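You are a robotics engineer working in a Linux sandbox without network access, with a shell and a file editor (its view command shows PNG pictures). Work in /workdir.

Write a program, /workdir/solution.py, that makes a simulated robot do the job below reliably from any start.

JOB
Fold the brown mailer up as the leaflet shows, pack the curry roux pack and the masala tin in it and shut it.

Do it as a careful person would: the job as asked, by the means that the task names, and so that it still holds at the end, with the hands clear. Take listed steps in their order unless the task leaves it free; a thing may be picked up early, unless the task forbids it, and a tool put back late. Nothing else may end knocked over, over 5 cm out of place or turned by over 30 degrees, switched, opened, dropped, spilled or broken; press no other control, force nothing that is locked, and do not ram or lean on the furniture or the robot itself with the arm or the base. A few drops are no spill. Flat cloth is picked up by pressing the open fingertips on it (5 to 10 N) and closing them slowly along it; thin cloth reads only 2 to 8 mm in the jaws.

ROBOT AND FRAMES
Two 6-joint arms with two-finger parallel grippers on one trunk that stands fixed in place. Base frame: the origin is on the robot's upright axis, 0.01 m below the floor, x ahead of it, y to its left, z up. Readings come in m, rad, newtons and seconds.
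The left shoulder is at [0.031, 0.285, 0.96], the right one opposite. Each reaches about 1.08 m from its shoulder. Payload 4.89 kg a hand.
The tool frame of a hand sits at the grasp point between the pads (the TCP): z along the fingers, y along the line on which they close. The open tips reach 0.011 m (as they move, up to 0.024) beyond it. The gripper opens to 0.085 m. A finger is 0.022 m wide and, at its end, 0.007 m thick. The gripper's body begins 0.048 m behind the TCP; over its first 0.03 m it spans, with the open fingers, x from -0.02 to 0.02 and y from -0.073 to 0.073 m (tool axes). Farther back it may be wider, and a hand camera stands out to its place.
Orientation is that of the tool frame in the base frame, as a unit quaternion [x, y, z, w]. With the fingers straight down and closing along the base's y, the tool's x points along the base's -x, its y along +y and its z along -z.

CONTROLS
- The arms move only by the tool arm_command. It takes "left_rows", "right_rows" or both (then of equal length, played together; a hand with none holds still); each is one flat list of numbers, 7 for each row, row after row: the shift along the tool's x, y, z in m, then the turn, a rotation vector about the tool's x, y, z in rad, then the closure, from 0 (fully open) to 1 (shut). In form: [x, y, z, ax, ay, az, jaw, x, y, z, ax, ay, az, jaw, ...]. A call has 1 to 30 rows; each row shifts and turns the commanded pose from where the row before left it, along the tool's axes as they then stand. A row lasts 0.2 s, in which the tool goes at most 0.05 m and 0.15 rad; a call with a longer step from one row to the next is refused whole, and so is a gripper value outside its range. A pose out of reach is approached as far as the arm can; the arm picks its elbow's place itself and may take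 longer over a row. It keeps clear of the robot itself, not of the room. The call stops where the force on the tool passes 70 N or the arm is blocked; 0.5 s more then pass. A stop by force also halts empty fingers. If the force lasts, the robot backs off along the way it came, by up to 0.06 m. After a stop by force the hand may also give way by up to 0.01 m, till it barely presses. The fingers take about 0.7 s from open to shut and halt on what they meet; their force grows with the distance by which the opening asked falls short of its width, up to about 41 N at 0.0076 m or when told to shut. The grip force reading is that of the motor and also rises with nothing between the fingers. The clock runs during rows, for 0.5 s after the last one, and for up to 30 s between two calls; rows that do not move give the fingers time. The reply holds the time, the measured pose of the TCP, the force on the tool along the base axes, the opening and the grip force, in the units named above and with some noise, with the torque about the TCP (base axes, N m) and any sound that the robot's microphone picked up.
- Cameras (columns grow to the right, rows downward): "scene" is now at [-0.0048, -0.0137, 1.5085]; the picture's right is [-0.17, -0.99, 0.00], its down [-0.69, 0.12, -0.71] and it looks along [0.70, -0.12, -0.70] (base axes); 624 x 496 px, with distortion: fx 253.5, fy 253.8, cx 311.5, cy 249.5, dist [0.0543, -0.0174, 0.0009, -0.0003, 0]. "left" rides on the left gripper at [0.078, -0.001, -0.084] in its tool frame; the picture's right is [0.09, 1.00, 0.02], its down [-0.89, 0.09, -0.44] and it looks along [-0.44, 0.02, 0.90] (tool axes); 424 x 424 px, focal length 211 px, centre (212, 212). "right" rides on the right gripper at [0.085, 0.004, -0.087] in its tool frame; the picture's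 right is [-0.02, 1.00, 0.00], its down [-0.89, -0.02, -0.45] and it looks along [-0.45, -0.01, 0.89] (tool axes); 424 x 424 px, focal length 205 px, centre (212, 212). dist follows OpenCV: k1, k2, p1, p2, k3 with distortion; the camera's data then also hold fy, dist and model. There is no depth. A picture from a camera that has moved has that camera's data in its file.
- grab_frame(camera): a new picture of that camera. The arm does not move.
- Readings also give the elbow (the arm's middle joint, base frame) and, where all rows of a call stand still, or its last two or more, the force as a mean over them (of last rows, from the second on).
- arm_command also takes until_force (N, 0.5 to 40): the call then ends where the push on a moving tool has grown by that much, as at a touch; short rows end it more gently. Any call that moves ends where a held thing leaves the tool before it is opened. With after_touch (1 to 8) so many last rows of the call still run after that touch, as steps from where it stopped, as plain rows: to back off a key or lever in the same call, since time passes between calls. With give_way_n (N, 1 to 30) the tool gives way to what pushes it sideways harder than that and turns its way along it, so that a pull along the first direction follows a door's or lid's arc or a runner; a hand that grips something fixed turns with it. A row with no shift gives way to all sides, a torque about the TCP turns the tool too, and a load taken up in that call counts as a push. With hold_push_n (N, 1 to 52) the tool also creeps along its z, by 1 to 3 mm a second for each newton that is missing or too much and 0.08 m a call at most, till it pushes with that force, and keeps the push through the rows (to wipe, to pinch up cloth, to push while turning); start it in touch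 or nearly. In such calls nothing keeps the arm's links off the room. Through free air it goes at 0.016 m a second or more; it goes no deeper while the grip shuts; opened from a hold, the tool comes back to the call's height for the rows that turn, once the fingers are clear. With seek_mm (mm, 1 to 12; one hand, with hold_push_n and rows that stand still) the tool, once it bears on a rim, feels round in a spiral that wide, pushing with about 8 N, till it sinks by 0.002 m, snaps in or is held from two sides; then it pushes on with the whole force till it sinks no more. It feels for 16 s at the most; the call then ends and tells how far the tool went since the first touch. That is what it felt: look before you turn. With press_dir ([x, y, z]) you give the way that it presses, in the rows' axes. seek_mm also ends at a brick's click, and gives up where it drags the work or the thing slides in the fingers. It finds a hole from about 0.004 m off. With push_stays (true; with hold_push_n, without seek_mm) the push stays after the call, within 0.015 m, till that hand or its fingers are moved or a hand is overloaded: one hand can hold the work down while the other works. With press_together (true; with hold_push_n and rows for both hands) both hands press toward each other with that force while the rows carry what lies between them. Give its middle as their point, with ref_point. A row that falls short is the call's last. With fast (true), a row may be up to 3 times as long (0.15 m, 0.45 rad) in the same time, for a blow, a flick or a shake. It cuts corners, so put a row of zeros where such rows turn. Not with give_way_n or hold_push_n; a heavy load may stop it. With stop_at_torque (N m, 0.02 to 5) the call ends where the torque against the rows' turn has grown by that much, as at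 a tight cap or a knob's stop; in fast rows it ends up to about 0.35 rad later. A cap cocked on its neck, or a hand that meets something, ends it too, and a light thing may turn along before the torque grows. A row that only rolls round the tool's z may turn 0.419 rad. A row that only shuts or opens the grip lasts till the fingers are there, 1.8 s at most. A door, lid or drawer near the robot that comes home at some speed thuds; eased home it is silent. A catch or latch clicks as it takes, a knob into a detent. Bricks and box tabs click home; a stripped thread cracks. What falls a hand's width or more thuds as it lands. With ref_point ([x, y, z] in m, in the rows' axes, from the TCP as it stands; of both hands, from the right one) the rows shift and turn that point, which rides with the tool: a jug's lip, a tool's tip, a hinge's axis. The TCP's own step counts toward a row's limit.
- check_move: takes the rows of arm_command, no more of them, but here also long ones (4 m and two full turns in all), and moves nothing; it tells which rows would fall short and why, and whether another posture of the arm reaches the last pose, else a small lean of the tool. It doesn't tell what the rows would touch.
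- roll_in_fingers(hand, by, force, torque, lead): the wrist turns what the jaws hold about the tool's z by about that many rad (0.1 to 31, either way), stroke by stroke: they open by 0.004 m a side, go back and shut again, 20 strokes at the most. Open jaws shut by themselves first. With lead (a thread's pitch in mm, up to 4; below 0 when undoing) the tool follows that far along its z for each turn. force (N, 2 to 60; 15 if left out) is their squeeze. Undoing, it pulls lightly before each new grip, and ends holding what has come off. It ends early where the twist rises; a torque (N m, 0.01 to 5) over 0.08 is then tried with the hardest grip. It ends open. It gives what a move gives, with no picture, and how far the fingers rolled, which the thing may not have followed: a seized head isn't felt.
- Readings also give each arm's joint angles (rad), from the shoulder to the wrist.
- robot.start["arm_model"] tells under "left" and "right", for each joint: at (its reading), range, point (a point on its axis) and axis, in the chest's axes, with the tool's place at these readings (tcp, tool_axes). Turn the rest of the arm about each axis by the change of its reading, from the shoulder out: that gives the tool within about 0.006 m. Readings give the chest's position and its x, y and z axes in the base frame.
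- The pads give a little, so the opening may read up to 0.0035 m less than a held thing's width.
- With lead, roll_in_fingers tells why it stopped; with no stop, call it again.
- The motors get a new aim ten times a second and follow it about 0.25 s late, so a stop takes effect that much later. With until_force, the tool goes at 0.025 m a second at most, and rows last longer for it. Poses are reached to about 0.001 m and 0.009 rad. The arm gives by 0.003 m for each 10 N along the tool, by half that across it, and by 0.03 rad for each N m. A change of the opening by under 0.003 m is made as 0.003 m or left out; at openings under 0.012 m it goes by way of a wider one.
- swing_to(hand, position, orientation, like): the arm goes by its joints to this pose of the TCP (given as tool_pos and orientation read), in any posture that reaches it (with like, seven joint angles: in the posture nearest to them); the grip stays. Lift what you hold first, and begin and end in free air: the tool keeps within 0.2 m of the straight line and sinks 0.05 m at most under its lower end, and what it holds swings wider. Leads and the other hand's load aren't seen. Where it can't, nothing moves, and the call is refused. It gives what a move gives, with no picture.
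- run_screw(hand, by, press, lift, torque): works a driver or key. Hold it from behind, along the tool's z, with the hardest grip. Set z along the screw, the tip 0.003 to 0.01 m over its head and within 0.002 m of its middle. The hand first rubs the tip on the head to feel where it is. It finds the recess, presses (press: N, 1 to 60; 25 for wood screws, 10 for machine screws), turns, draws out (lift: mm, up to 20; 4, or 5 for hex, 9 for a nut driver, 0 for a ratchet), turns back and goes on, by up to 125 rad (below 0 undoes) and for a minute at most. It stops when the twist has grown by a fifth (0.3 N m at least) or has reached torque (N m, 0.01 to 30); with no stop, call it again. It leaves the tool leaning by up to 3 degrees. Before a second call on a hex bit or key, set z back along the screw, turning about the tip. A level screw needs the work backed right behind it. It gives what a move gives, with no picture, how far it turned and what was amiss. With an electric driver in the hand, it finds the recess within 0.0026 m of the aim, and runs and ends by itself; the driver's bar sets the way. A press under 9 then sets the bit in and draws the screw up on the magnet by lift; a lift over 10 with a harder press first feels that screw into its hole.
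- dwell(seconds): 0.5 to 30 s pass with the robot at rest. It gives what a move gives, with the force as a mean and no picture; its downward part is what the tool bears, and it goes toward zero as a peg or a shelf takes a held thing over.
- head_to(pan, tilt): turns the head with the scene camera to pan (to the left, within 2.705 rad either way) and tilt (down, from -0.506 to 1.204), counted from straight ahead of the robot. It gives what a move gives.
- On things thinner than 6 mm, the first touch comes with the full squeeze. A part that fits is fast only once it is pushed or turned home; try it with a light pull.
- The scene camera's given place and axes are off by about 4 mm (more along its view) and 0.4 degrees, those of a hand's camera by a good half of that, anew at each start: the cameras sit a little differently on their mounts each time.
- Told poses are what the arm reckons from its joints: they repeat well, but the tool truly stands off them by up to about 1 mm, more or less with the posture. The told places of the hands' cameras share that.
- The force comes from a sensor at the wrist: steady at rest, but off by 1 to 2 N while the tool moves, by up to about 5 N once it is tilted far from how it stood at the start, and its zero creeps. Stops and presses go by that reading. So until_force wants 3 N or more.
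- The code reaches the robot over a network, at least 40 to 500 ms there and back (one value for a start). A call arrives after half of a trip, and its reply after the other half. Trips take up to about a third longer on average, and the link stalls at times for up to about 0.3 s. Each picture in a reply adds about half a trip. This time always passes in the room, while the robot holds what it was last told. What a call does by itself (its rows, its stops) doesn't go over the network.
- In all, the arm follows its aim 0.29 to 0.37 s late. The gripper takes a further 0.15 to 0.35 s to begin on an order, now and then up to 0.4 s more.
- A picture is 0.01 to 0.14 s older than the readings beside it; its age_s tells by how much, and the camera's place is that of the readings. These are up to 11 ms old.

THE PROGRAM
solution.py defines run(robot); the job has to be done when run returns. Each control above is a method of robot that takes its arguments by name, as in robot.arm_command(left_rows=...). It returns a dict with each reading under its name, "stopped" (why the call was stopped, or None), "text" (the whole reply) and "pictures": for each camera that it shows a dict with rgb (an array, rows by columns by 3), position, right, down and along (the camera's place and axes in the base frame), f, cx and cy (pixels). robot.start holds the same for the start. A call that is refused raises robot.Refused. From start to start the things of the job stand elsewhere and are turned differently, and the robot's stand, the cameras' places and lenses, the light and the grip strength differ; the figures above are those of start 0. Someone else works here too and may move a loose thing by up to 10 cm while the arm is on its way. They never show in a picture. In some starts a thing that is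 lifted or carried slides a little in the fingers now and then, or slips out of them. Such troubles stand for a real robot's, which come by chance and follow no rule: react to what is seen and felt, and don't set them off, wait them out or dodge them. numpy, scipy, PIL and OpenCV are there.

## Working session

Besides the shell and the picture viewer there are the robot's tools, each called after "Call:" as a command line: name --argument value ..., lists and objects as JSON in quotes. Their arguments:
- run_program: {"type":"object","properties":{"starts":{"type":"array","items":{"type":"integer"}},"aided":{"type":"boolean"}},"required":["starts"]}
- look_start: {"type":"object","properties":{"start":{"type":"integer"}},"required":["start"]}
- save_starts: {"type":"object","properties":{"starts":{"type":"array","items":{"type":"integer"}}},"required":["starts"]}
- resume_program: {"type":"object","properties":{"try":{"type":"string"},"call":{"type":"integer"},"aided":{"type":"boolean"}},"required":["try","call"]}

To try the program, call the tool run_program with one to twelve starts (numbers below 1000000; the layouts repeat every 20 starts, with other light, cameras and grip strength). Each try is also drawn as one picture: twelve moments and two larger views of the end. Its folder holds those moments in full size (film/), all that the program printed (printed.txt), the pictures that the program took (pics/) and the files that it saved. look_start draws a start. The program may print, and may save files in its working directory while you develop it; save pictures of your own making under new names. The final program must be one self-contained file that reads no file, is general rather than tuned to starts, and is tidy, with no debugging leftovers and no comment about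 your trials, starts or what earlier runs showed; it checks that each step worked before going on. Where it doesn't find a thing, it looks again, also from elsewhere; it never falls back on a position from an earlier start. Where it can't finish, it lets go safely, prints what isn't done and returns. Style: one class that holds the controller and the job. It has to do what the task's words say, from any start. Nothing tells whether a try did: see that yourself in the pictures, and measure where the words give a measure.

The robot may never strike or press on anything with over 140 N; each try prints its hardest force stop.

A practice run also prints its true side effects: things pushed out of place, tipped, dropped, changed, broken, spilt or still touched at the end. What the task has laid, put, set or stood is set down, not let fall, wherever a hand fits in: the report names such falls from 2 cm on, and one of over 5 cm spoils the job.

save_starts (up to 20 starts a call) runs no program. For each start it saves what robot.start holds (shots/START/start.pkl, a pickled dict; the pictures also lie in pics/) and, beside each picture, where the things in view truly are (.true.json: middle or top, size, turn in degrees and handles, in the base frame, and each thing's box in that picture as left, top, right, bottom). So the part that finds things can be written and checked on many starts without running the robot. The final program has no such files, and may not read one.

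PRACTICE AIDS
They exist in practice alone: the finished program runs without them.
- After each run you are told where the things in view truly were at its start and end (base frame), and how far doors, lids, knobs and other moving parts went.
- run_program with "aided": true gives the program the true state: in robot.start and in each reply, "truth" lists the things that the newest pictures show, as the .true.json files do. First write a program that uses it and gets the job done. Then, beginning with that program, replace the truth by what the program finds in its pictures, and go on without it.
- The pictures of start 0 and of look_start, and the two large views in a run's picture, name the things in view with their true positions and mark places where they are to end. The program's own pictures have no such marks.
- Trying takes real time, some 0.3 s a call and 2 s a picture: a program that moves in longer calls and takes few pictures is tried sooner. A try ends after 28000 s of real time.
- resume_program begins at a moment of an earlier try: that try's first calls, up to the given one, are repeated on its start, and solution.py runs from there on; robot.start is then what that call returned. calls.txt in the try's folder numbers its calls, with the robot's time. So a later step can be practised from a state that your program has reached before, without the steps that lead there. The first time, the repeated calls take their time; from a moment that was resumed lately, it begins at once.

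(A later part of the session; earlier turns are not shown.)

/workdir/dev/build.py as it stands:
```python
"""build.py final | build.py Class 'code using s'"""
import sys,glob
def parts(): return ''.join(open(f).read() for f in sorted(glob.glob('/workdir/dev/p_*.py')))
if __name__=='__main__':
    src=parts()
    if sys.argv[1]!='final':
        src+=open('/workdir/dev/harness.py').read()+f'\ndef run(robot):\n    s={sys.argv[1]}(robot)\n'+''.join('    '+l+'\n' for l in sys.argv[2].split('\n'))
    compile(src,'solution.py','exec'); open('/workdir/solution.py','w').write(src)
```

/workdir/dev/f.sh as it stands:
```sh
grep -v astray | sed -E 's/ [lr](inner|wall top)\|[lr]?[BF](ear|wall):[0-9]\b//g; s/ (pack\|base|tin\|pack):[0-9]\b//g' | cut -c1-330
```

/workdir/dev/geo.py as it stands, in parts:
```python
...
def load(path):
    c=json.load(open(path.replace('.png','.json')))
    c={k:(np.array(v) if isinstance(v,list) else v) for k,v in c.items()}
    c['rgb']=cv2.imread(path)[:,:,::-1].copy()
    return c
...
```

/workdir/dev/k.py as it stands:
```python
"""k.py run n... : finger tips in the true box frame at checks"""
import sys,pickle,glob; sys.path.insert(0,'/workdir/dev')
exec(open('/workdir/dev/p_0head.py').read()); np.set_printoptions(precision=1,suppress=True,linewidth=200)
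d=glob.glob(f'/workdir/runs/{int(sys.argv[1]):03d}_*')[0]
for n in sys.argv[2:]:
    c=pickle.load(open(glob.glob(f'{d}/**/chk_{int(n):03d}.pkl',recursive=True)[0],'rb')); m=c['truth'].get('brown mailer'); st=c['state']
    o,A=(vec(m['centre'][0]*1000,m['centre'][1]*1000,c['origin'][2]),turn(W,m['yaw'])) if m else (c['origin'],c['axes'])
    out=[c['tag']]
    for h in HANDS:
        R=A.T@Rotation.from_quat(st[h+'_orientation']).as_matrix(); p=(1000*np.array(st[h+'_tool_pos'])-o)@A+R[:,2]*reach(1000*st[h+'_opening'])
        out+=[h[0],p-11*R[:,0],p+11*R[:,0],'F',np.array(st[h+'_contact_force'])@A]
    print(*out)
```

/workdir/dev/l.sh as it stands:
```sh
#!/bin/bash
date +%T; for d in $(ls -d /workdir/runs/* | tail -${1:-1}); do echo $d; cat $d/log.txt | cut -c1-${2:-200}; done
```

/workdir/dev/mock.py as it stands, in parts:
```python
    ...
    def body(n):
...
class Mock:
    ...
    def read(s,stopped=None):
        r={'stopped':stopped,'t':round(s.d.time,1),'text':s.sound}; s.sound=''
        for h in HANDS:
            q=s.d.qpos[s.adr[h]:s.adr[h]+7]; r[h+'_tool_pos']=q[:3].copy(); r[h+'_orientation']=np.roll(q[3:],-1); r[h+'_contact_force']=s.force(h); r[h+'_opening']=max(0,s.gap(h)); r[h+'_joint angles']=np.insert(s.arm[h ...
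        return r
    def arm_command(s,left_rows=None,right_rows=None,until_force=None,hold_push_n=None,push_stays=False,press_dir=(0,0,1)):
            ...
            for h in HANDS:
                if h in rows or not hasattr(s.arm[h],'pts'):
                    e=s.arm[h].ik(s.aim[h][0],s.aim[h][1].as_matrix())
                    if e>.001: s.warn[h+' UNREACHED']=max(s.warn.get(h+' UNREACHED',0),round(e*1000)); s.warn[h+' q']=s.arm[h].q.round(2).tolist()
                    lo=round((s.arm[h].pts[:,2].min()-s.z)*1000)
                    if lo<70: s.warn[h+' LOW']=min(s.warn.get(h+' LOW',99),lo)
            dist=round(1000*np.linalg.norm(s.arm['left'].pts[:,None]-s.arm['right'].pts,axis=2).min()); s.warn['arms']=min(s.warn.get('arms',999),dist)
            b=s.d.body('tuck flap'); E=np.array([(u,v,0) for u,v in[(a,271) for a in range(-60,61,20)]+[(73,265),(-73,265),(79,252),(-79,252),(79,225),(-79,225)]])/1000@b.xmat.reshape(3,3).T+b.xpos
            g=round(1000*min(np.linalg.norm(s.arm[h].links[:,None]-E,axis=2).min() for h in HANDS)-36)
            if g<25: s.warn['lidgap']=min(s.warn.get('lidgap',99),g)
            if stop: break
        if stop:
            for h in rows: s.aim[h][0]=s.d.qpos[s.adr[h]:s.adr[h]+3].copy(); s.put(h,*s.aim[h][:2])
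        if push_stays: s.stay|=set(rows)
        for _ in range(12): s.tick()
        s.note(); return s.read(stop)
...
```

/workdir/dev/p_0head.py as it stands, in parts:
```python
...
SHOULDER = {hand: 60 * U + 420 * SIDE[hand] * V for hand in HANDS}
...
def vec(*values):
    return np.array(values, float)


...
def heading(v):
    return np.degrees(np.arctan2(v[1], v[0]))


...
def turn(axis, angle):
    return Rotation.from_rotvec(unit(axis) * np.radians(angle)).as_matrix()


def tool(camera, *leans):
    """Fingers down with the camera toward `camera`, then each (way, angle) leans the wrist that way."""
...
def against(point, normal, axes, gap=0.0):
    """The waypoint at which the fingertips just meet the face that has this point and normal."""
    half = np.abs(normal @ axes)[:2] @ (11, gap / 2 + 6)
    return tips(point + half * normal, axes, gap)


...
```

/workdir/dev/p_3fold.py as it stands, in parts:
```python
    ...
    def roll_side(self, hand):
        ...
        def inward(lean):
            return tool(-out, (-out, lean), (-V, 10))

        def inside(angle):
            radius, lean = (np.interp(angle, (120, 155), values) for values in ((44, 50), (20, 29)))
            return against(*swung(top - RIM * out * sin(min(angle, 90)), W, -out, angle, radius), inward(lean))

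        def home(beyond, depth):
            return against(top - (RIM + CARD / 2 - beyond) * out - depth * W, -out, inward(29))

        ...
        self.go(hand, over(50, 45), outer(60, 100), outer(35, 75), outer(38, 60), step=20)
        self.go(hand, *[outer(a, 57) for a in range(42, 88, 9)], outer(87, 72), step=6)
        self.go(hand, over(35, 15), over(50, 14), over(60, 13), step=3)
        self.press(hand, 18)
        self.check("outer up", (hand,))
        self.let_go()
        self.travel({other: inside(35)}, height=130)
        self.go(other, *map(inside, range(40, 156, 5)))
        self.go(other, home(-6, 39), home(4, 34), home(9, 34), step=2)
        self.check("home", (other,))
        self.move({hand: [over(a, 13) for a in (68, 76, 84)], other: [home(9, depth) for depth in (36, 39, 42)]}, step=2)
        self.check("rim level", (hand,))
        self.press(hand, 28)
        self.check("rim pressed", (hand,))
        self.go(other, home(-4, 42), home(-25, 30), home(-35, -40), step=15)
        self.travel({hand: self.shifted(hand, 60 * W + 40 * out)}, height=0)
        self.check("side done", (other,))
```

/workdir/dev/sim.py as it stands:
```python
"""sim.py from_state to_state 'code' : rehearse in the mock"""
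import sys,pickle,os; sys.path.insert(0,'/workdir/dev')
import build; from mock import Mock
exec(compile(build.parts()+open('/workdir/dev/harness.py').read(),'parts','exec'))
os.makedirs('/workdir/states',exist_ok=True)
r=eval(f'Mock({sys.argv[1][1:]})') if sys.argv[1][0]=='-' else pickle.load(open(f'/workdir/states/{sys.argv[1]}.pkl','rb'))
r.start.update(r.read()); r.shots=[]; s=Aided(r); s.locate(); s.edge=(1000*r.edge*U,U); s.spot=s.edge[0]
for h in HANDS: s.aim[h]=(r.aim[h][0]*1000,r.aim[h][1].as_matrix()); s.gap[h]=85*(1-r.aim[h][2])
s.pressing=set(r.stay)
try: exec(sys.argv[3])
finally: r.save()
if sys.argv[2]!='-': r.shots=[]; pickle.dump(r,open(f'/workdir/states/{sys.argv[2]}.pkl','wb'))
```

```bash
cd /workdir && python3 dev/k.py 25 5 6 7 8 9 10 11 12; grep -n "def inward" -A32 runs/025_start7/solution.py | grep -v check | head -50; grep -n "def inside" -A28 runs/025_start7/solution.py | grep -v "^.*self.check(\"[a-z ]*\", (.*))$" | head -40
```

```text
5 home -6 l [-74.8  -6.5  29.4] [-55.5  -5.8  19. ] F [11.2 -0.4 -1.3] r [-84.5  -6.7  70.7] [-103.5   -4.7   59.8] F [-7.4  2.2 15.9]
6 home 0 l [-77.6  -7.1  31.6] [-58.3  -6.4  21.2] F [13.1  0.  -3. ] r [-83.9  -7.1  70.9] [-102.9   -5.2   60. ] F [-10.5   1.6  16.4]
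7 home 3 l [-81.9  -5.8  33.3] [-62.6  -5.4  22.9] F [ 9.8  0.6 -4.5] r [-82.9  -5.9  71.1] [-101.8   -3.6   60.2] F [-8.   0.9 15.9]
8 home 6 l [-84.6  -6.6  34.9] [-65.3  -6.3  24.5] F [ 7.5  0.7 -4.3] r [-83.1  -6.8  71.1] [-102.1   -4.6   60.2] F [-11.    1.1  16.5]
9 home 9 l [-86.8  -5.2  35.4] [-67.5  -5.2  25. ] F [11.1  0.4 -4. ] r [-84.   -5.4  71.1] [-103.    -2.8   60.3] F [-12.6   1.2  16.3]
10 home 12 l [-85.8  -6.3  35.7] [-66.4  -6.3  25.4] F [16.3 -1.  -4. ] r [-82.3  -6.6  71.2] [-101.3   -4.    60.4] F [-13.4   1.5  16.6]
11 rim level l [-85.1  -3.7  35.3] [-66.7  -3.6  23.2] F [ 19.2   0.9 -11.3] r [-77.4  -6.   67.6] [-99.3  -4.5  66.4] F [-20.2   1.   17.6]
12 rim pressed l [-85.2  -3.5  35.1] [-66.8  -3.4  23. ] F [ 19.4   1.1 -12.9] r [-77.3  -6.2  66.9] [-99.2  -4.6  65.6] F [-19.4   3.2  25.3]
429:        def inside(angle):
430-            return against(*swung(top - RIM * out * sin(min(angle, 90)), W, -out, angle, 51), inward)
431-
432-        def home(beyond):
433-            return against(top - (RIM + CARD / 2 - beyond) * out + (0.45 * beyond - 37) * W, -out, inward)
434-
435-        point, axes, _ = self.beneath(hand, 25)
436-        self.go(hand, (point + 30 * out, axes, 0), *[self.beneath(hand, a) for a in range(25, 71, 5)])
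437-        self.go(hand, *[over(a, 45) for a in range(-10, 81, 10)], step=8)
438-        self.go(hand, over(50, 45), outer(60, 100), outer(35, 75), outer(38, 60), step=20)
439-        self.go(hand, *[outer(a, 57) for a in range(42, 88, 9)], outer(87, 72), step=6)
441-        self.go(hand, over(35, 15), over(50, 14), over(60, 13), step=3)
443-        self.press(hand, 16)
445-        self.let_go()
446-        self.travel({other: inside(35)}, height=130)
447-        self.go(other, *map(inside, range(40, 156, 5)))
448-        self.check("inner 65", (other,))
449-        for a in (-6, 0, 3, 6, 9, 12):
450-            self.go(other, home(a), step=1.5)
451-            self.check(f"home {a}", (other,))
452-            if "click" in self.heard: break
453-        self.go(hand, *[over(a, 13) for a in range(66, 91, 8)], step=5)
455-        self.press(hand, 25)
457-        self.go(other, home(-4), step=1)
```

```bash
cd /workdir
python3 - <<'E'
s=open('dev/p_3fold.py').read()
s=s.replace('''            return tool(-out, (-out, lean), (-V, 10))
''','''            return tool(-V, (-out, lean), (-V, 3))
''').replace("((44, 50), (20, 29))","((48, 54), (35, 45))").replace("inward(29))","inward(45))")
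s=s.replace("home(-6, 39), home(4, 34), home(9, 34), step=2","home(-10, 52), home(2, 47), home(9, 45), step=2").replace("for depth in (36, 39, 42)","for depth in (47, 50, 53)").replace("home(-4, 42), home(-25, 30)","home(-4, 52), home(-25, 30)")
open('dev/p_3fold.py','w').write(s)
s=open('dev/mock.py').read()
s=s.replace('''            g=round(1000*min(''','''            E=np.r_[(E,*[np.array([(g*u,v,0) for u,v in((137,160),(137,189),(110,198))])/1000@b.xmat.reshape(3,3).T+b.xpos for g,n in((-1,'left'),(1,'right')) for b in[s.d.body(n+' lid wing')]])]
            g=round(1000*min(''')
open('dev/mock.py','w').write(s)
E
python3 dev/sim.py '-c=(.725,0,.741)' b 'r.preset({"front wall":150,"back wall":150}); r.preset({f"{a} {b} ear":160 for a in HANDS for b in ("front","back")}); s.locate(); s.flat=False; s.travel({h:s.parked(h) for h in HANDS},CLEAR); s.check("x")' | sh dev/f.sh
python3 dev/sim.py b d 's.flat=False; s.az=10; s.el=25
for h in ("right","left"): s.lift_side(h); s.square_back(h); s.roll_side(h)' | sh dev/f.sh
```

```text
[4.5] x: F=89 B=89 lfe=95 rfe=95 lbe=95 rbe=95 | [ 0.  -0.   1.5] yaw 0 tilt 0 Fl [0. 0. 0.] Fr [0. 0. 0.] gaps 0.0 0.0
         {'arms': 610}
[44.5] outer up: F=90 B=89 lfe=95 rfe=95 lbe=95 rbe=95 LO=90 LT=60 LI=4 | [0.5 0.  1.5] yaw 0 tilt 0 Fl [ 1.3  0.  11. ] Fr [-0.6  2.6 17.1] gaps 3.0 0.0
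        l+face|Fwall:41 l-face|Fwall:41 lBear|base-11:1 louter|lBear:3 louter|lFear:3 r+pad|linner:3 r+pad|louter:2 r-pad|linner:9 r-pad|lwall top:10 rBear|base11:1 {'arms': 170}
[57.9] home: lfe=90 lbe=90 LT=75 LI=105 | [-2.9  0.   1.5] yaw 0 tilt 0 Fl [17.3 -1.  -6.7] Fr [-13.6   0.9  16.7] gaps 0.0 0.0
        l+face|Fwall:40 l+pad|linner:17 l-face|Fwall:40 l-pad|linner:4 linner tab|base:15 linner tab|lFear:1 louter|lBear:5 louter|lFear:3 lwall top|lBear:14 lwall top|lFear:12 r-pad|linner:10 r-pad|lwall top:21 {'arms': 174, 'lidgap': -2}
    t 59.5 TEXT ['click']
[59.5] rim level: LT=90 LI=91 | [-3.   0.   1.5] yaw 0 tilt 0 Fl [16.3 -0.4 10.1] Fr [-13.4   4.6  16.9] gaps 0.0 0.0
        l+pad|linner:19 linner tab|lBear:1 linner tab|lFear:1 linner tab|table:11 louter|lBear:7 louter|lFear:5 r-pad|lwall top:21 {'arms': 141, 'lidgap': -9, 'left CLICK': 1}
[61.6] rim pressed:  | [-3.   0.   1.5] yaw 0 tilt 0 Fl [15.4 -0.3  9.2] Fr [-12.3   4.   28.1] gaps 0.0 0.0
        l+pad|linner:20 linner tab|lFear:1 linner tab|table:12 louter|lBear:6 louter|lFear:4 r-pad|lwall top:29 {'arms': 139, 'lidgap': -9}
[66.1] side done: LT=88 LI=92 | [ 1.  -1.2  1.5] yaw 1 tilt 0 Fl [0. 0. 0.] Fr [0. 0. 0.] gaps 0.0 0.0
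        louter|lBear:5 louter|lFear:4 r-pad|lwall top:29 {'arms': 149, 'lidgap': -4}
[108.1] outer up: B=91 RO=87 RT=63 RI=4 | [-0.7  0.3  1.5] yaw 0 tilt 0 Fl [ 0.7 -0.5 17.3] Fr [-2.1  0.7 11. ] gaps 0.0 3.0
        l+pad|lid:2 l+pad|rinner:6 l+pad|rwall top:10 l-pad|rinner:2 l-pad|router:2 lpalm|rlid wing:1 r+face|Fwall:41 r-face|Fwall:42 router|rBear:2 router|rFear:2 {'arms': 170}
[121.6] home: rfe=90 rbe=90 RO=90 RT=75 RI=106 | [3.1 0.7 1.5] yaw 0 tilt 0 Fl [14.5 -0.  10.9] Fr [-13.4   0.3  -7.9] gaps 0.0 0.0
        l+pad|rinner:10 l+pad|rwall top:17 r+face|Fwall:40 r+pad|rinner:3 r-face|Fwall:40 r-pad|rinner:15 rinner tab|base:15 rinner tab|rBear:1 rinner tab|rFear:1 router|rBear:5 router|rFear:6 rwall top|rBear:14 rwall top|rFear:11 {'arms': 174, 'lidgap': 0}
    t 123.0 TEXT ['click']
[123.0] rim level: RT=90 RI=91 | [3.2 0.7 1.5] yaw 0 tilt 0 Fl [14.3  1.3 17. ] Fr [-19.3  -0.1   9.5] gaps 0.0 0.0
        l+pad|rwall top:19 r-pad|rinner:19 rinner tab|rBear:1 rinner tab|table:10 router|rBear:7 router|rFear:7 {'arms': 141, 'lidgap': -7, 'right CLICK': 1}
[125.1] rim pressed:  | [3.2 0.7 1.5] yaw 0 tilt 0 Fl [13.3  0.9 28.1] Fr [-17.6  -0.1   8.4] gaps 0.0 0.0
        l+pad|rwall top:29 r-pad|rinner:19 rinner tab|rBear:1 rinner tab|table:11 router|rBear:6 router|rFear:6 {'arms': 139, 'lidgap': -7}
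[129.6] side done: RT=88 RI=92 | [-1.   0.5  1.5] yaw 0 tilt 0 Fl [0. 0. 0.] Fr [0. 0. 0.] gaps 0.0 0.0
        l+pad|rwall top:29 router|rBear:5 router|rFear:4 {'arms': 149, 'lidgap': -2}
```

View /workdir/pics/m.png

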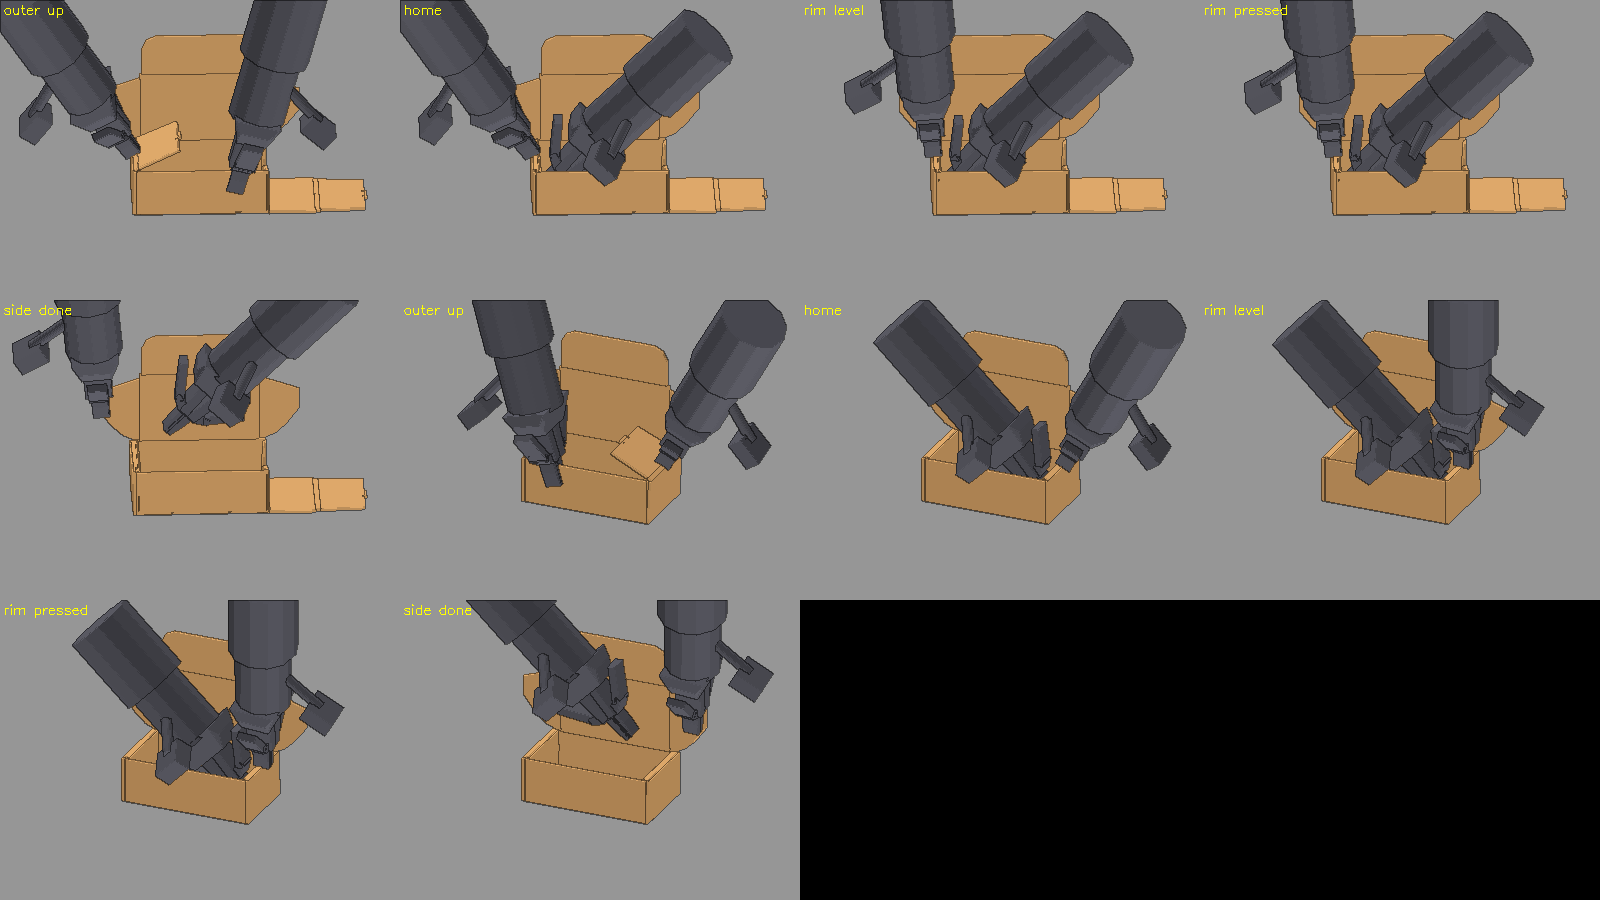

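```bash
cd /workdir && sed -i 's/return tool(-V, (-out, lean), (-V, 3))/return tool(-V, (-out, lean), (-V, 9))/' dev/p_3fold.py && python3 dev/sim.py b d 's.flat=False; s.az=10; s.el=25
for h in ("right","left"): s.lift_side(h); s.square_back(h); s.roll_side(h); print(r.arm["left"].q,r.arm["right"].q)' | sh dev/f.sh
python3 dev/build.py Aided 's.resume(741.); s.holder="left"; s.edge=(vec(600,0,0),U)
for h in ("right","left"):
    s.heard=""; s.lift_side(h); s.square_back(h); s.roll_side(h); s.note(s.state[OTHER[h]+"_joint angles"])
    if "click" not in s.heard: return
s.face_robot(); s.check("faced")
s.pack("left",PACK); s.pack("right",TIN)
s.travel({h:s.parked(h) for h in HANDS},CLEAR); s.check("before wings"); s.locate()
s.fold_wing("right"); s.release_tuck("left",0); s.travel({"left":s.parked("left")},CLEAR+20); s.fold_wing("left"); s.check("wings"); s.locate(); s.hold_rim("left"); s.crease_tuck("right"); s.crease_lid("right")'
```

```text
[44.5] outer up: F=90 B=89 lfe=95 rfe=95 lbe=95 rbe=95 LO=90 LT=60 LI=4 | [0.5 0.  1.5] yaw 0 tilt 0 Fl [ 1.3  0.  11. ] Fr [-0.6  2.6 17.1] gaps 3.0 0.0
        l+face|Fwall:41 l-face|Fwall:41 lBear|base-11:1 louter|lBear:3 louter|lFear:3 r+pad|linner:3 r+pad|louter:2 r-pad|linner:9 r-pad|lwall top:10 rBear|base11:1 {'arms': 170}
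[58.1] home: lfe=90 lbe=90 LT=75 LI=105 | [-3.   0.2  1.5] yaw 0 tilt 0 Fl [15.4 -0.4 -6.9] Fr [-13.2   0.9  16.7] gaps 0.0 0.0
        l+face|Fwall:40 l+pad|linner:15 l-face|Fwall:40 l-pad|linner:4 linner tab|base:15 linner tab|lFear:1 louter|lBear:5 louter|lFear:3 lwall top|lBear:14 lwall top|lFear:13 r-pad|linner:10 r-pad|lwall top:21 {'arms': 173, 'lidgap': 0}
    t 59.7 TEXT ['click']
[59.7] rim level: LT=90 LI=91 | [-3.   0.1  1.5] yaw 0 tilt 0 Fl [16.4 -0.2 10.4] Fr [-13.4   4.6  16.9] gaps 0.0 0.0
        l+pad|linner:18 linner tab|lBear:1 linner tab|lFear:1 linner tab|table:11 louter|lBear:7 louter|lFear:5 r-pad|lwall top:21 {'arms': 140, 'lidgap': -8, 'left CLICK': 1}
[61.8] rim pressed:  | [-3.   0.1  1.5] yaw 0 tilt 0 Fl [16.3 -0.2  9.6] Fr [-13.    4.   28.1] gaps 0.0 0.0
        l+pad|linner:17 linner tab|lFear:1 linner tab|table:12 louter|lBear:6 louter|lFear:4 r-pad|lwall top:29 {'arms': 138, 'lidgap': -8}
[66.3] side done: LT=88 LI=92 | [ 1.3 -1.2  1.5] yaw 0 tilt 0 Fl [0. 0. 0.] Fr [0. 0. 0.] gaps 0.0 0.0
        louter|lBear:5 louter|lFear:4 r-pad|lwall top:29 {'arms': 148, 'lidgap': -1}
[ 0.2  0.8  1.4  2.5  0.8 -2.5] [ 0.2  0.8  1.   1.6  1.5 -1.6]
[108.1] outer up: B=91 RO=87 RT=63 RI=4 | [-0.7  0.3  1.5] yaw 0 tilt 0 Fl [ 0.7 -0.5 17.6] Fr [-2.1  0.7 11. ] gaps 0.0 3.0
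        l+pad|lid:2 l+pad|rinner:10 l+pad|rwall top:10 l-coupler|rlid wing:0 l-pad|rinner:2 l-pad|router:2 r+face|Fwall:41 r-face|Fwall:42 router|rBear:2 router|rFear:2 {'arms': 170}
[121.8] home: rfe=90 rbe=90 RO=90 RT=74 RI=106 | [3.2 0.9 1.5] yaw 0 tilt 0 Fl [14.5 -0.2 11.1] Fr [-13.6   0.5  -7.9] gaps 0.0 0.0
        l+pad|rinner:9 l+pad|rwall top:17 r+face|Fwall:40 r+pad|rinner:3 r-face|Fwall:40 r-pad|rinner:15 rinner tab|base:15 rinner tab|rBear:1 rinner tab|rFear:1 router|rBear:5 router|rFear:6 rwall top|rBear:15 rwall top|rFear:11 {'arms': 172, 'lidgap': 1}
    t 123.2 TEXT ['click']
[123.2] rim level: RT=90 RI=91 | [3.2 0.9 1.5] yaw 0 tilt 0 Fl [14.5  1.3 17.1] Fr [-18.1   0.1   9.2] gaps 0.0 0.0
        l+pad|rwall top:19 r-pad|rinner:18 rinner tab|rBear:2 rinner tab|table:10 router|rBear:7 router|rFear:7 {'arms': 140, 'lidgap': -7, 'right CLICK': 1}
[125.3] rim pressed:  | [3.2 0.9 1.5] yaw 0 tilt 0 Fl [14.1  0.8 28.1] Fr [-15.3   0.7   8.2] gaps 0.0 0.0
        l+pad|rwall top:29 r-pad|rinner:17 rinner tab|rBear:1 rinner tab|table:11 router|rBear:6 router|rFear:6 {'arms': 138, 'lidgap': -7}
[129.8] side done: RT=88 RI=92 | [-1.3  0.5  1.5] yaw 0 tilt 0 Fl [0. 0. 0.] Fr [0. 0. 0.] gaps 0.0 0.0
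        l+pad|rwall top:29 router|rBear:5 router|rFear:4 {'arms': 148, 'lidgap': 0}
[ 0.2  0.9  0.9  1.6  1.5 -1.6] [ 0.2  0.8  1.5  2.5  0.8 -2.5]
```

```bash
cd /workdir && cat > /tmp/t.py <<'E'
import sys,pickle; sys.path.insert(0,'/workdir/dev')
exec(open('/workdir/dev/p_0head.py').read()); from mock import Arm
np.set_printoptions(precision=2,suppress=True,linewidth=200)
st=pickle.load(open('/workdir/shots/7/start.pkl','rb'))
E=np.array([(u,51.6,v-50.1) for u,v in[(a,271) for a in range(-60,61,20)]+[(73,265),(79,252),(79,225),(137,160),(137,189),(110,198)]])
for x in(690,820):
  for yaw in(30,45,60):
    for lean,lv in((36,9),(40,9),(45,9),(40,15)):
        o=vec(x,0,741); A=turn(W,heading(SHOULDER['left']-o)+yaw-90); arm=Arm(st['arm_model']['left'])
        p,R,_=against(vec(-90,2,12),U,tool(-V,(U,lean),(-V,lv)))
        for t in np.linspace(0,1,30): e=arm.ik((o+A@p)/1000,A@tool(turn(W,160*(1-t))@-V,(U,lean*t),(-V,lv*t)))
        L=(arm.links*1000-o)@A; D=np.linalg.norm(L[:,None]-E,axis=2); i,j=np.unravel_index(D.argmin(),D.shape)
        print(x,yaw,lean,lv,round(e,4),round(D.min()-36),i,L[i].round(),E[j],arm.q)
E
python3 /tmp/t.py
```

```text
690 30 36 9 0.0 -16 6 [ 92.  52. 223.] [ 73.   51.6 214.9] [ 0.31  0.93  1.34  2.29  0.93 -2.84]
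690 30 40 9 0.0 -9 5 [101.  40. 211.] [ 79.   51.6 201.9] [ 0.29  0.93  1.37  2.34  0.86 -2.85]
690 30 45 9 0.0 3 5 [116.  43. 194.] [ 79.   51.6 201.9] [ 0.27  0.95  1.4   2.39  0.77 -2.85]
690 30 40 15 0.0 -4 7 [107.  47. 216.] [ 79.   51.6 201.9] [ 0.28  0.96  1.29  2.18  0.84 -2.86]
690 45 36 9 0.0 -2 6 [111.  42. 206.] [ 79.   51.6 201.9] [ 0.3   0.93  1.41  2.55  0.96 -2.52]
690 45 40 9 0.0 8 5 [118.  31. 195.] [ 79.   51.6 201.9] [ 0.29  0.93  1.44  2.63  0.9  -2.51]
690 45 45 9 0.0 -5 7 [145.  58. 168.] [137.   51.6 138.9] [ 0.27  0.95  1.48  2.74  0.82 -2.49]
690 45 40 15 0.0 16 7 [130.  37. 193.] [110.   51.6 147.9] [ 0.27  0.95  1.39  2.49  0.85 -2.51]
690 60 36 9 0.0 14 7 [136.  35. 187.] [110.   51.6 147.9] [ 0.31  0.93  1.46  2.77  1.04 -2.22]
690 60 40 9 0.0 1 7 [148.  36. 171.] [137.   51.6 138.9] [ 0.3   0.94  1.49  2.87  0.99 -2.19]
690 60 45 9 0.0 -6 7 [161.  37. 148.] [137.   51.6 138.9] [ 0.28  0.97  1.53  3.01  0.93 -2.16]
690 60 40 15 0.0 13 7 [148.  18. 173.] [137.   51.6 138.9] [ 0.28  0.95  1.46  2.78  0.92 -2.18]
820 30 36 9 0.0 -14 6 [ 95.  51. 220.] [ 73.   51.6 214.9] [ 0.26  1.19  0.8   2.03  0.93 -2.8 ]
820 30 40 9 0.0 -7 5 [104.  39. 208.] [ 79.   51.6 201.9] [ 0.24  1.18  0.84  2.09  0.86 -2.8 ]
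820 30 45 9 0.0 7 5 [119.  42. 191.] [ 79.   51.6 201.9] [ 0.23  1.19  0.89  2.17  0.78 -2.79]
820 30 40 15 0.0 -2 7 [111.  46. 213.] [ 79.   51.6 201.9] [ 0.24  1.23  0.72  1.91  0.83 -2.8 ]
820 45 36 9 0.0 1 6 [114.  40. 204.] [ 79.   51.6 201.9] [ 0.26  1.16  0.9   2.3   0.97 -2.48]
820 45 40 9 0.0 8 7 [134.  53. 185.] [110.   51.6 147.9] [ 0.25  1.16  0.95  2.39  0.91 -2.46]
820 45 45 9 0.0 -8 7 [148.  55. 164.] [137.   51.6 138.9] [ 0.23  1.17  1.    2.51  0.83 -2.43]
820 45 40 15 0.0 15 7 [134.  35. 190.] [110.   51.6 147.9] [ 0.23  1.19  0.87  2.26  0.85 -2.46]
820 60 36 9 0.0 15 7 [138.  32. 186.] [137.   51.6 138.9] [ 0.27  1.15  0.97  2.52  1.05 -2.18]
820 60 40 9 0.0 1 7 [149.  33. 169.] [137.   51.6 138.9] [ 0.25  1.15  1.02  2.64  1.01 -2.15]
820 60 45 9 0.0 -4 7 [163.  33. 146.] [137.   51.6 138.9] [ 0.24  1.17  1.07  2.77  0.95 -2.12]
820 60 40 15 0.0 14 7 [150.  15. 170.] [137.   51.6 138.9] [ 0.24  1.17  0.97  2.54  0.93 -2.13]
```

```bash
cd /workdir && sed -i 's/return tool(-V, (-out, lean), (-V, 9))/return tool(-V, (-out, lean), (-V, 14))/; s/(35, 45))/(35, 40))/; s/inward(45)/inward(40)/' dev/p_3fold.py && python3 dev/sim.py b d 's.flat=False; s.az=100; s.el=15
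for h in ("right","left"): s.lift_side(h); s.square_back(h); s.roll_side(h)' | sh dev/f.sh
python3 dev/build.py Aided 's.resume(741.); s.holder="left"; s.edge=(vec(600,0,0),U)
for h in ("right","left"):
    s.heard=""; s.lift_side(h); s.square_back(h); s.roll_side(h); s.note(s.state[OTHER[h]+"_joint angles"])
    if "click" not in s.heard: return
s.face_robot(); s.check("faced")
s.pack("left",PACK); s.pack("right",TIN)
s.travel({h:s.parked(h) for h in HANDS},CLEAR); s.check("before wings"); s.locate()
s.fold_wing("right"); s.release_tuck("left",0); s.travel({"left":s.parked("left")},CLEAR+20); s.fold_wing("left"); s.check("wings"); s.locate(); s.hold_rim("left"); s.crease_tuck("right"); s.crease_lid("right")'
```

```text
[44.5] outer up: F=90 B=89 lfe=95 rfe=95 lbe=95 rbe=95 LO=90 LT=60 LI=4 | [0.5 0.  1.5] yaw 0 tilt 0 Fl [ 1.3  0.  11. ] Fr [-0.6  2.6 17.1] gaps 3.0 0.0
        l+face|Fwall:41 l-face|Fwall:41 lBear|base-11:1 louter|lBear:3 louter|lFear:3 r+pad|linner:3 r+pad|louter:2 r-pad|linner:9 r-pad|lwall top:10 rBear|base11:1 {'arms': 170}
[57.9] home: lfe=90 lbe=90 LT=75 LI=105 | [-3.   0.2  1.5] yaw 0 tilt 0 Fl [14.2 -0.7 -7.4] Fr [-12.9   0.8  16.7] gaps 0.0 0.0
        l+face|Fwall:40 l+pad|linner:15 l-face|Fwall:40 l-pad|linner:3 linner tab|base:15 linner tab|lBear:0 linner tab|lFear:1 louter|lBear:6 louter|lFear:3 lwall top|lBear:14 lwall top|lFear:13 r-pad|linner:10 r-pad|lwall top:21 {'arms': 165, 'lidgap': 17}
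    t 59.5 TEXT ['click']
[59.5] rim level: LT=90 LI=91 | [-3.   0.2  1.5] yaw 0 tilt 0 Fl [15.1 -0.4 10.1] Fr [-13.3   4.6  17. ] gaps 0.0 0.0
        l+pad|linner:19 linner tab|lBear:1 linner tab|lFear:1 linner tab|table:11 louter|lBear:8 louter|lFear:5 r-pad|lwall top:21 {'arms': 129, 'lidgap': 14, 'left CLICK': 1}
[61.6] rim pressed:  | [-3.   0.2  1.5] yaw 0 tilt 0 Fl [16.1 -0.3  9.4] Fr [-12.9   4.   28.1] gaps 0.0 0.0
        l+pad|linner:19 linner tab|lFear:1 linner tab|table:12 louter|lBear:6 louter|lFear:5 r-pad|lwall top:29 {'arms': 127, 'lidgap': 14}
[66.1] side done: LT=88 LI=92 | [ 1.3 -1.   1.5] yaw 1 tilt 0 Fl [0. 0. 0.] Fr [0. 0. 0.] gaps 0.0 0.0
        louter|lBear:5 louter|lFear:4 r-pad|lwall top:29 {'arms': 137, 'lidgap': 20}
[107.7] outer up: B=90 RO=87 RT=63 RI=4 | [-0.7  0.3  1.5] yaw 0 tilt 0 Fl [ 0.7 -0.5 17.3] Fr [-2.1  0.7 11. ] gaps 0.0 3.0
        l+pad|lid:2 l+pad|rinner:6 l+pad|rwall top:10 l-coupler|rlid wing:0 l-pad|rinner:2 l-pad|router:2 r+face|Fwall:41 r-face|Fwall:43 router|rBear:2 router|rFear:2 {'arms': 170}
[121.0] home: rfe=90 rbe=90 RO=90 RT=74 RI=106 | [3.2 1.1 1.5] yaw 0 tilt 0 Fl [13.7 -0.1 11. ] Fr [-12.8   0.4  -8. ] gaps 0.0 0.0
        l+pad|rinner:10 l+pad|rwall top:16 r+face|Fwall:40 r+pad|rinner:3 r-face|Fwall:40 r-pad|rinner:15 rinner tab|base:16 rinner tab|rBear:1 rinner tab|rFear:1 router|rBear:6 router|rFear:4 rwall top|rBear:14 rwall top|rFear:12 {'arms': 166, 'lidgap': 15}
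    t 122.5 TEXT ['click']
[122.5] rim level: RT=90 RI=91 | [3.2 1.1 1.5] yaw 0 tilt 0 Fl [14.4  1.3 17. ] Fr [-14.6   0.7   9.3] gaps 0.0 0.0
        l+pad|rwall top:19 r-pad|rinner:17 rinner tab|rBear:1 rinner tab|table:10 router|rBear:6 router|rFear:7 {'arms': 129, 'lidgap': 13, 'right CLICK': 1}
[124.5] rim pressed:  | [3.2 1.1 1.5] yaw 0 tilt 0 Fl [13.8  0.9 28.1] Fr [-16.5   0.1   8.6] gaps 0.0 0.0
        l+pad|rwall top:29 r-pad|rinner:17 rinner tab|rBear:1 rinner tab|table:11 router|rBear:6 router|rFear:6 {'arms': 127, 'lidgap': 13}
[129.0] side done: RT=88 RI=92 | [-1.1  0.7  1.5] yaw -1 tilt 0 Fl [0. 0. 0.] Fr [0. 0. 0.] gaps 0.0 0.0
        l+pad|rwall top:29 router|rBear:5 router|rFear:4 {'arms': 137, 'lidgap': 19}
```

Call:
resume_program --try "022_start7" --call 80 --aided true

```text
start 7: the program ran to its end; ended at 640 s after 161 calls; force stops 0; side effects: order box left side is still touched; order box left roll is still touched; picture: runs/027_start7/film.png
truly, at the start (base frame, m): brown mailer middle [0.753, 0.076, 0.742], turned -86.0 degrees; curry roux pack middle [0.983, 0.39, 0.75], turned 91.0 degrees; brown mailer inside top [0.757, 0.077, 0.744], turned -86.0 degrees; masala tin middle [0.907, -0.109, 0.749], turned -24.0 degrees; brown mailer right inner wall middle [0.767, -0.117, 0.742], turned to -0.0 degrees (shut 90.0, open 0.0); brown mailer right wall top middle [0.764, -0.083, 0.742], turned to -0.0 degrees (shut 90.0, open 0.0); brown mailer left inner wall middle [0.738, 0.27, 0.742], turned to -0.0 degrees (shut 90.0, open 0.0); brown mailer right front ear middle [0.679, -0.042, 0.742], turned to -0.0 degrees (shut 90.0, open 0.0); brown mailer right outer wall middle [0.762, -0.048, 0.742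], turned to -0.0 degrees (shut 90.0, open 0.0); brown mailer left wall top middle [0.741, 0.236, 0.742], turned to -0.0 degrees (shut 90.0, open 0.0); brown mailer left front ear middle [0.663, 0.183, 0.742], turned to -0.0 degrees (shut 90.0, open 0.0); brown mailer left outer wall middle [0.744, 0.201, 0.742], turned to -0.0 degrees (shut 90.0, open 0.0); brown mailer right back ear middle [0.842, -0.03, 0.742], turned to 0.0 degrees (shut 90.0, open 0.0); brown mailer left back ear middle [0.826, 0.195, 0.742], turned to 0.0 degrees (shut 90.0, open 0.0); brown mailer front wall middle [0.67, 0.07, 0.742], turned to 0.0 degrees (shut 90.0, open 0.0); brown mailer right lid wing middle [0.924, -0.016, 0.742], turned to 0.0 degrees (shut 90.0, open 0.0)
truly, at the end (base frame, m): brown mailer middle [0.676, -0.003, 0.742], turned -90.0 degrees; curry roux pack middle [0.669, -0.004, 0.753], turned 91.0 degrees; brown mailer inside top [0.68, -0.003, 0.744], turned -90.0 degrees; masala tin middle [0.677, -0.003, 0.771], turned -75.0 degrees; brown mailer left wall top middle [0.676, 0.087, 0.805], turned to 93.4 degrees (shut 90.0, open 0.0); brown mailer left lid wing middle [0.674, 0.075, 0.818], turned to 100.0 degrees (shut 90.0, open 0.0); brown mailer left outer wall middle [0.676, 0.091, 0.774], turned to 89.6 degrees (shut 90.0, open 0.0); brown mailer left inner wall middle [0.676, 0.084, 0.774], turned to 85.9 degrees (shut 90.0, open 0.0); brown mailer lid middle [0.688, -0.003, 0.836], turned to 51.0 degrees (shut 90.0, open 0.0); brown mailer tuck flap middle [0.622, -0.003, 0.858], turned to 55.7 degrees (shut 90.0, open 0.0); brown mailer back wall middle [0.727, -0.003, 0.774], turned to 90.8 degrees (shut 90.0, open 0.0); brown mailer front wall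 middle [0.625, -0.003, 0.773], turned to 89.5 degrees (shut 90.0, open 0.0); brown mailer right wall top middle [0.677, -0.093, 0.805], turned to 93.2 degrees (shut 90.0, open 0.0); brown mailer right inner wall middle [0.677, -0.089, 0.774], turned to 86.1 degrees (shut 90.0, open 0.0); brown mailer right outer wall middle [0.677, -0.096, 0.774], turned to 89.6 degrees (shut 90.0, open 0.0)
truly, parts that move: brown mailer right inner wall turns from 90 (shut) to 0 (open) degrees: -0 at the start, -0 to 103.6 on the way, 86.1 at the end; brown mailer right wall top turns from 90 (shut) to 0 (open) degrees: -0 at the start, -0 to 98.4 on the way, 93.2 at the end; brown mailer left inner wall turns from 90 (shut) to 0 (open) degrees: -0 at the start, -0 to 105.6 on the way, 85.9 at the end; brown mailer right front ear turns from 90 (shut) to 0 (open) degrees: -0 at the start, -0 to 100.4 on the way, 89.9 at the end; brown mailer right outer wall turns from 90 (shut) to 0 (open) degrees: -0 at the start, -0 to 90.5 on the way, 89.6 at the end; brown mailer left wall top turns from 90 (shut) to 0 (open) degrees: -0 at the start, -0 to 98.5 on the way, 93.4 at the end; brown mailer left front ear turns from 90 (shut) to 0 (open) degrees: -0 at the start, -0 to 99.3 on the way, 89.7 at the end; brown mailer left outer wall turns from 90 (shut) to 0 (open) degrees: -0 at the start, -0 to 90.4 on the way, 89.6 at the end
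```

```bash
cd /workdir && sh dev/l.sh | grep -v astray | cut -c1-260
```

```text
14:38:45
/workdir/runs/027_start7
    frame [725.7   0.4 741. ] 89.83379294447325
[300.3] 1 outer up: F=90 B=91 lfe=99 rfe=100 rbe=93 LO=90 LT=63 LI=2 lid=2 lw=-2 | [ 0.5 -0.4  1. ] yaw -1 tilt 0 Fl [ 0.7  0.2 10.3] Fr [-0.8  4.6 17.6] gaps 3.2 0.0
[318.3] 2 home: LT=75 LI=106 tuck=1 | [-2.7 -0.7  1. ] yaw -1 tilt 0 Fl [13.7  1.2 -2.6] Fr [-7.9  1.  17.8] gaps 0.0 0.0
    t 320.6 TEXT ['heard: click']
[320.6] 3 rim level: LT=94 LI=86 | [-3.6 -0.5  1. ] yaw 0 tilt 0 Fl [12.3  2.   6.4] Fr [-10.2   2.1  15.9] gaps 0.0 0.0
[323.4] 4 rim pressed:  | [-3.6 -0.5  1. ] yaw 0 tilt 0 Fl [11.8  1.1  5.7] Fr [-10.1   5.3  28.3] gaps 0.0 0.0
[329.8] 5 side done:  | [-1.5  0.   1. ] yaw 0 tilt 0 Fl [-0.6  0.4 -0.5] Fr [ 0.2  0.2 -0.5] gaps 0.0 0.0
    [0.216, 0.812, 0.0, 1.363, 2.313, 0.853, -2.557]
[384.4] 6 outer up: RO=90 RT=62 RI=2 | [ 1.  -0.8  1. ] yaw 0 tilt 0 Fl [ 0.2  5.7 18.7] Fr [-1.5 -0.5  6.4] gaps 0.0 2.9
[401.8] 7 home: RT=77 RI=104 | Fl [ 6.7  2.5 18.6] Fr [-15.3  -1.9  -4.4] gaps 0.0 0.0
    t 404.2 TEXT ['heard: click']
[404.2] 8 rim level: RT=94 RI=86 | [ 4.4 -2.1  1. ] yaw 0 tilt 0 Fl [10.5  3.  15.9] Fr [-15.8   0.8   5.9] gaps 0.0 0.0
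[407.0] 9 rim pressed:  | [ 4.4 -2.1  1. ] yaw 0 tilt 0 Fl [10.3  6.5 28.5] Fr [-15.5  -0.1   5.1] gaps 0.0 0.0
[414.3] 10 side done: RO=90 | [ 2.2 -1.6  1. ] yaw 0 tilt 0 Fl [-0.3  0.5 -0.8] Fr [-0.9 -0.8 -2.4] gaps 0.0 0.0
    [0.215, 0.817, 0.0, 1.358, 2.313, 0.848, -2.56]
[432.2] 11 carried: rfe=90 lid=0 | [2. 1. 1.] yaw 0 tilt 0 Fl [ 0.2  0.  -0.4] Fr [0.3 0.  0.3] gaps 0.0 50.4
[432.2] 12 faced:  | [0.4 0.1 1. ] yaw 0 tilt 0 Fl [ 0.2  0.  -0.4] Fr [0.3 0.  0.3] gaps 0.0 50.4
    gripped 50.0 49.6 14.6
    weight [-0.8  0.2 -2. ] 49.6
[470.0] 13 over box:  | [0.4 0.1 3. ] yaw 0 tilt 1 Fl [-0.5 -0.  -1.4] Fr [ 0.7 -0.2 -0.1] gaps 49.6 0.0
[474.5] 14 down: B=89 lid=-3 | [0.4 2.1 1. ] yaw 0 tilt 0 Fl [-0.5  0.9  0.4] Fr [ 0.9 -0.2  0.1] gaps 49.6 0.0
    tips [ 0.3 -6.3 19.7] curry roux pack [ 1.4 -5.9 21. ] 0.0734454190248357 3
[477.1] 15 let go: rbe=90 lid=-4 | [ 0.4 -0.9  1. ] yaw 0 tilt 0 Fl [-0.1  0.2 -0.3] Fr [0.8 0.  0.2] gaps 57.9 0.0
    tips [ 0.3 -6.5 21.3] curry roux pack [ 0.4 -7.9 12. ] 0.0734454190248357 0
[479.3] 16 packed: lid=-2 | [0.4 0.1 1. ] yaw 0 tilt 0 Fl [-0.4  0.3 -0.7] Fr [ 1.  -0.1  0.2] gaps 57.9 0.0
    tips [  0.6 -11.9 111.9] curry roux pack [ 0.4 -6.9 12. ] 0.0734454190248357 0
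    gripped 57.0 56.800000000000004 16.4
    weight [ 0.  -0.2  0.6] 56.800000000000004
[509.4] 17 over box:  | [0.4 0.1 1. ] yaw 0 tilt 0 Fl [-0.   0.2 -0.4] Fr [ 0.4 -0.1  0.3] gaps 0.0 56.8
[513.8] 18 down:  | [0.4 0.1 1. ] yaw 0 tilt 0 Fl [-0.2  0.4 -0.5] Fr [ 0.5 -0.4  4.9] gaps 0.0 56.8
    tips [-0.6  0.2 28.5] masala tin [ 0.4  1.1 29. ] 14.07344541902485 0
[516.8] 19 let go:  | [0.4 0.1 1. ] yaw 0 tilt 0 Fl [ 0.1  0.1 -0.2] Fr [0.6 0.3 1. ] gaps 0.0 65.6
    tips [-0.6  0.1 30.6] masala tin [ 0.4  1.1 30. ] 14.07344541902485 0
[519.4] 20 packed:  | [0.4 0.1 1. ] yaw 0 tilt 0 Fl [-0.1  0.2 -0.7] Fr [ 0.5 -0.2  0.3] gaps 0.0 65.6
    tips [ -0.4  -0.5 118.2] masala tin [ 0.4  1.1 30. ] 14.07344541902485 0
[524.5] 21 before wings:  | [0.4 0.1 1. ] yaw 0 tilt 0 Fl [ 0.1  0.1 -0.4] Fr [0.4 0.1 0. ] gaps 0.0 0.0
[551.9] 22 wing over: lbe=90 lid=0 rw=166 | [-0.6  1.4  1. ] yaw 0 tilt 0 Fl [-1.8  1.8 -1.2] Fr [ 3.7 -0.7 -2.3] gaps 3.2 0.0
[590.4] 23 wing over: B=90 lfe=90 lw=167 rw=100 | [1.4 1.4 1. ] yaw -1 tilt 0 Fl [-1.6 -3.  -1.4] Fr [ 3.7  2.7 -0.1] gaps 0.0 3.2
[594.4] 24 wings: lw=100 tuck=-1 | [0.4 2.4 1. ] yaw 0 tilt 0 Fl [ 1.5  0.4 -0.8] Fr [ 1.3  0.1 -0.1] gaps 0.0 2.9
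[610.9] 25 tuck over: lid=2 tuck=102 | [1.  3.1 2. ] yaw 0 tilt 0 Fl [-0.6 -4.8 39.6] Fr [2.2 3.6 0.7] gaps 0.0 2.9
[616.4] 26 tuck rest: tuck=56 | [1.  3.1 1. ] yaw 0 tilt 0 Fl [-0.3 -3.6 39.1] Fr [1.7 1.5 0.8] gaps 0.0 34.7
[637.2] 27 lid over: B=91 lid=83 | Fl [-0.4 -2.6 38.5] Fr [ 0.1 -0.2  1. ] gaps 0.0 0.0
[639.4] 28 lid rest: lid=51 | Fl [-0.6 -2.5 38.7] Fr [ 0.6 -0.5 -0.6] gaps 0.0 0.0
```

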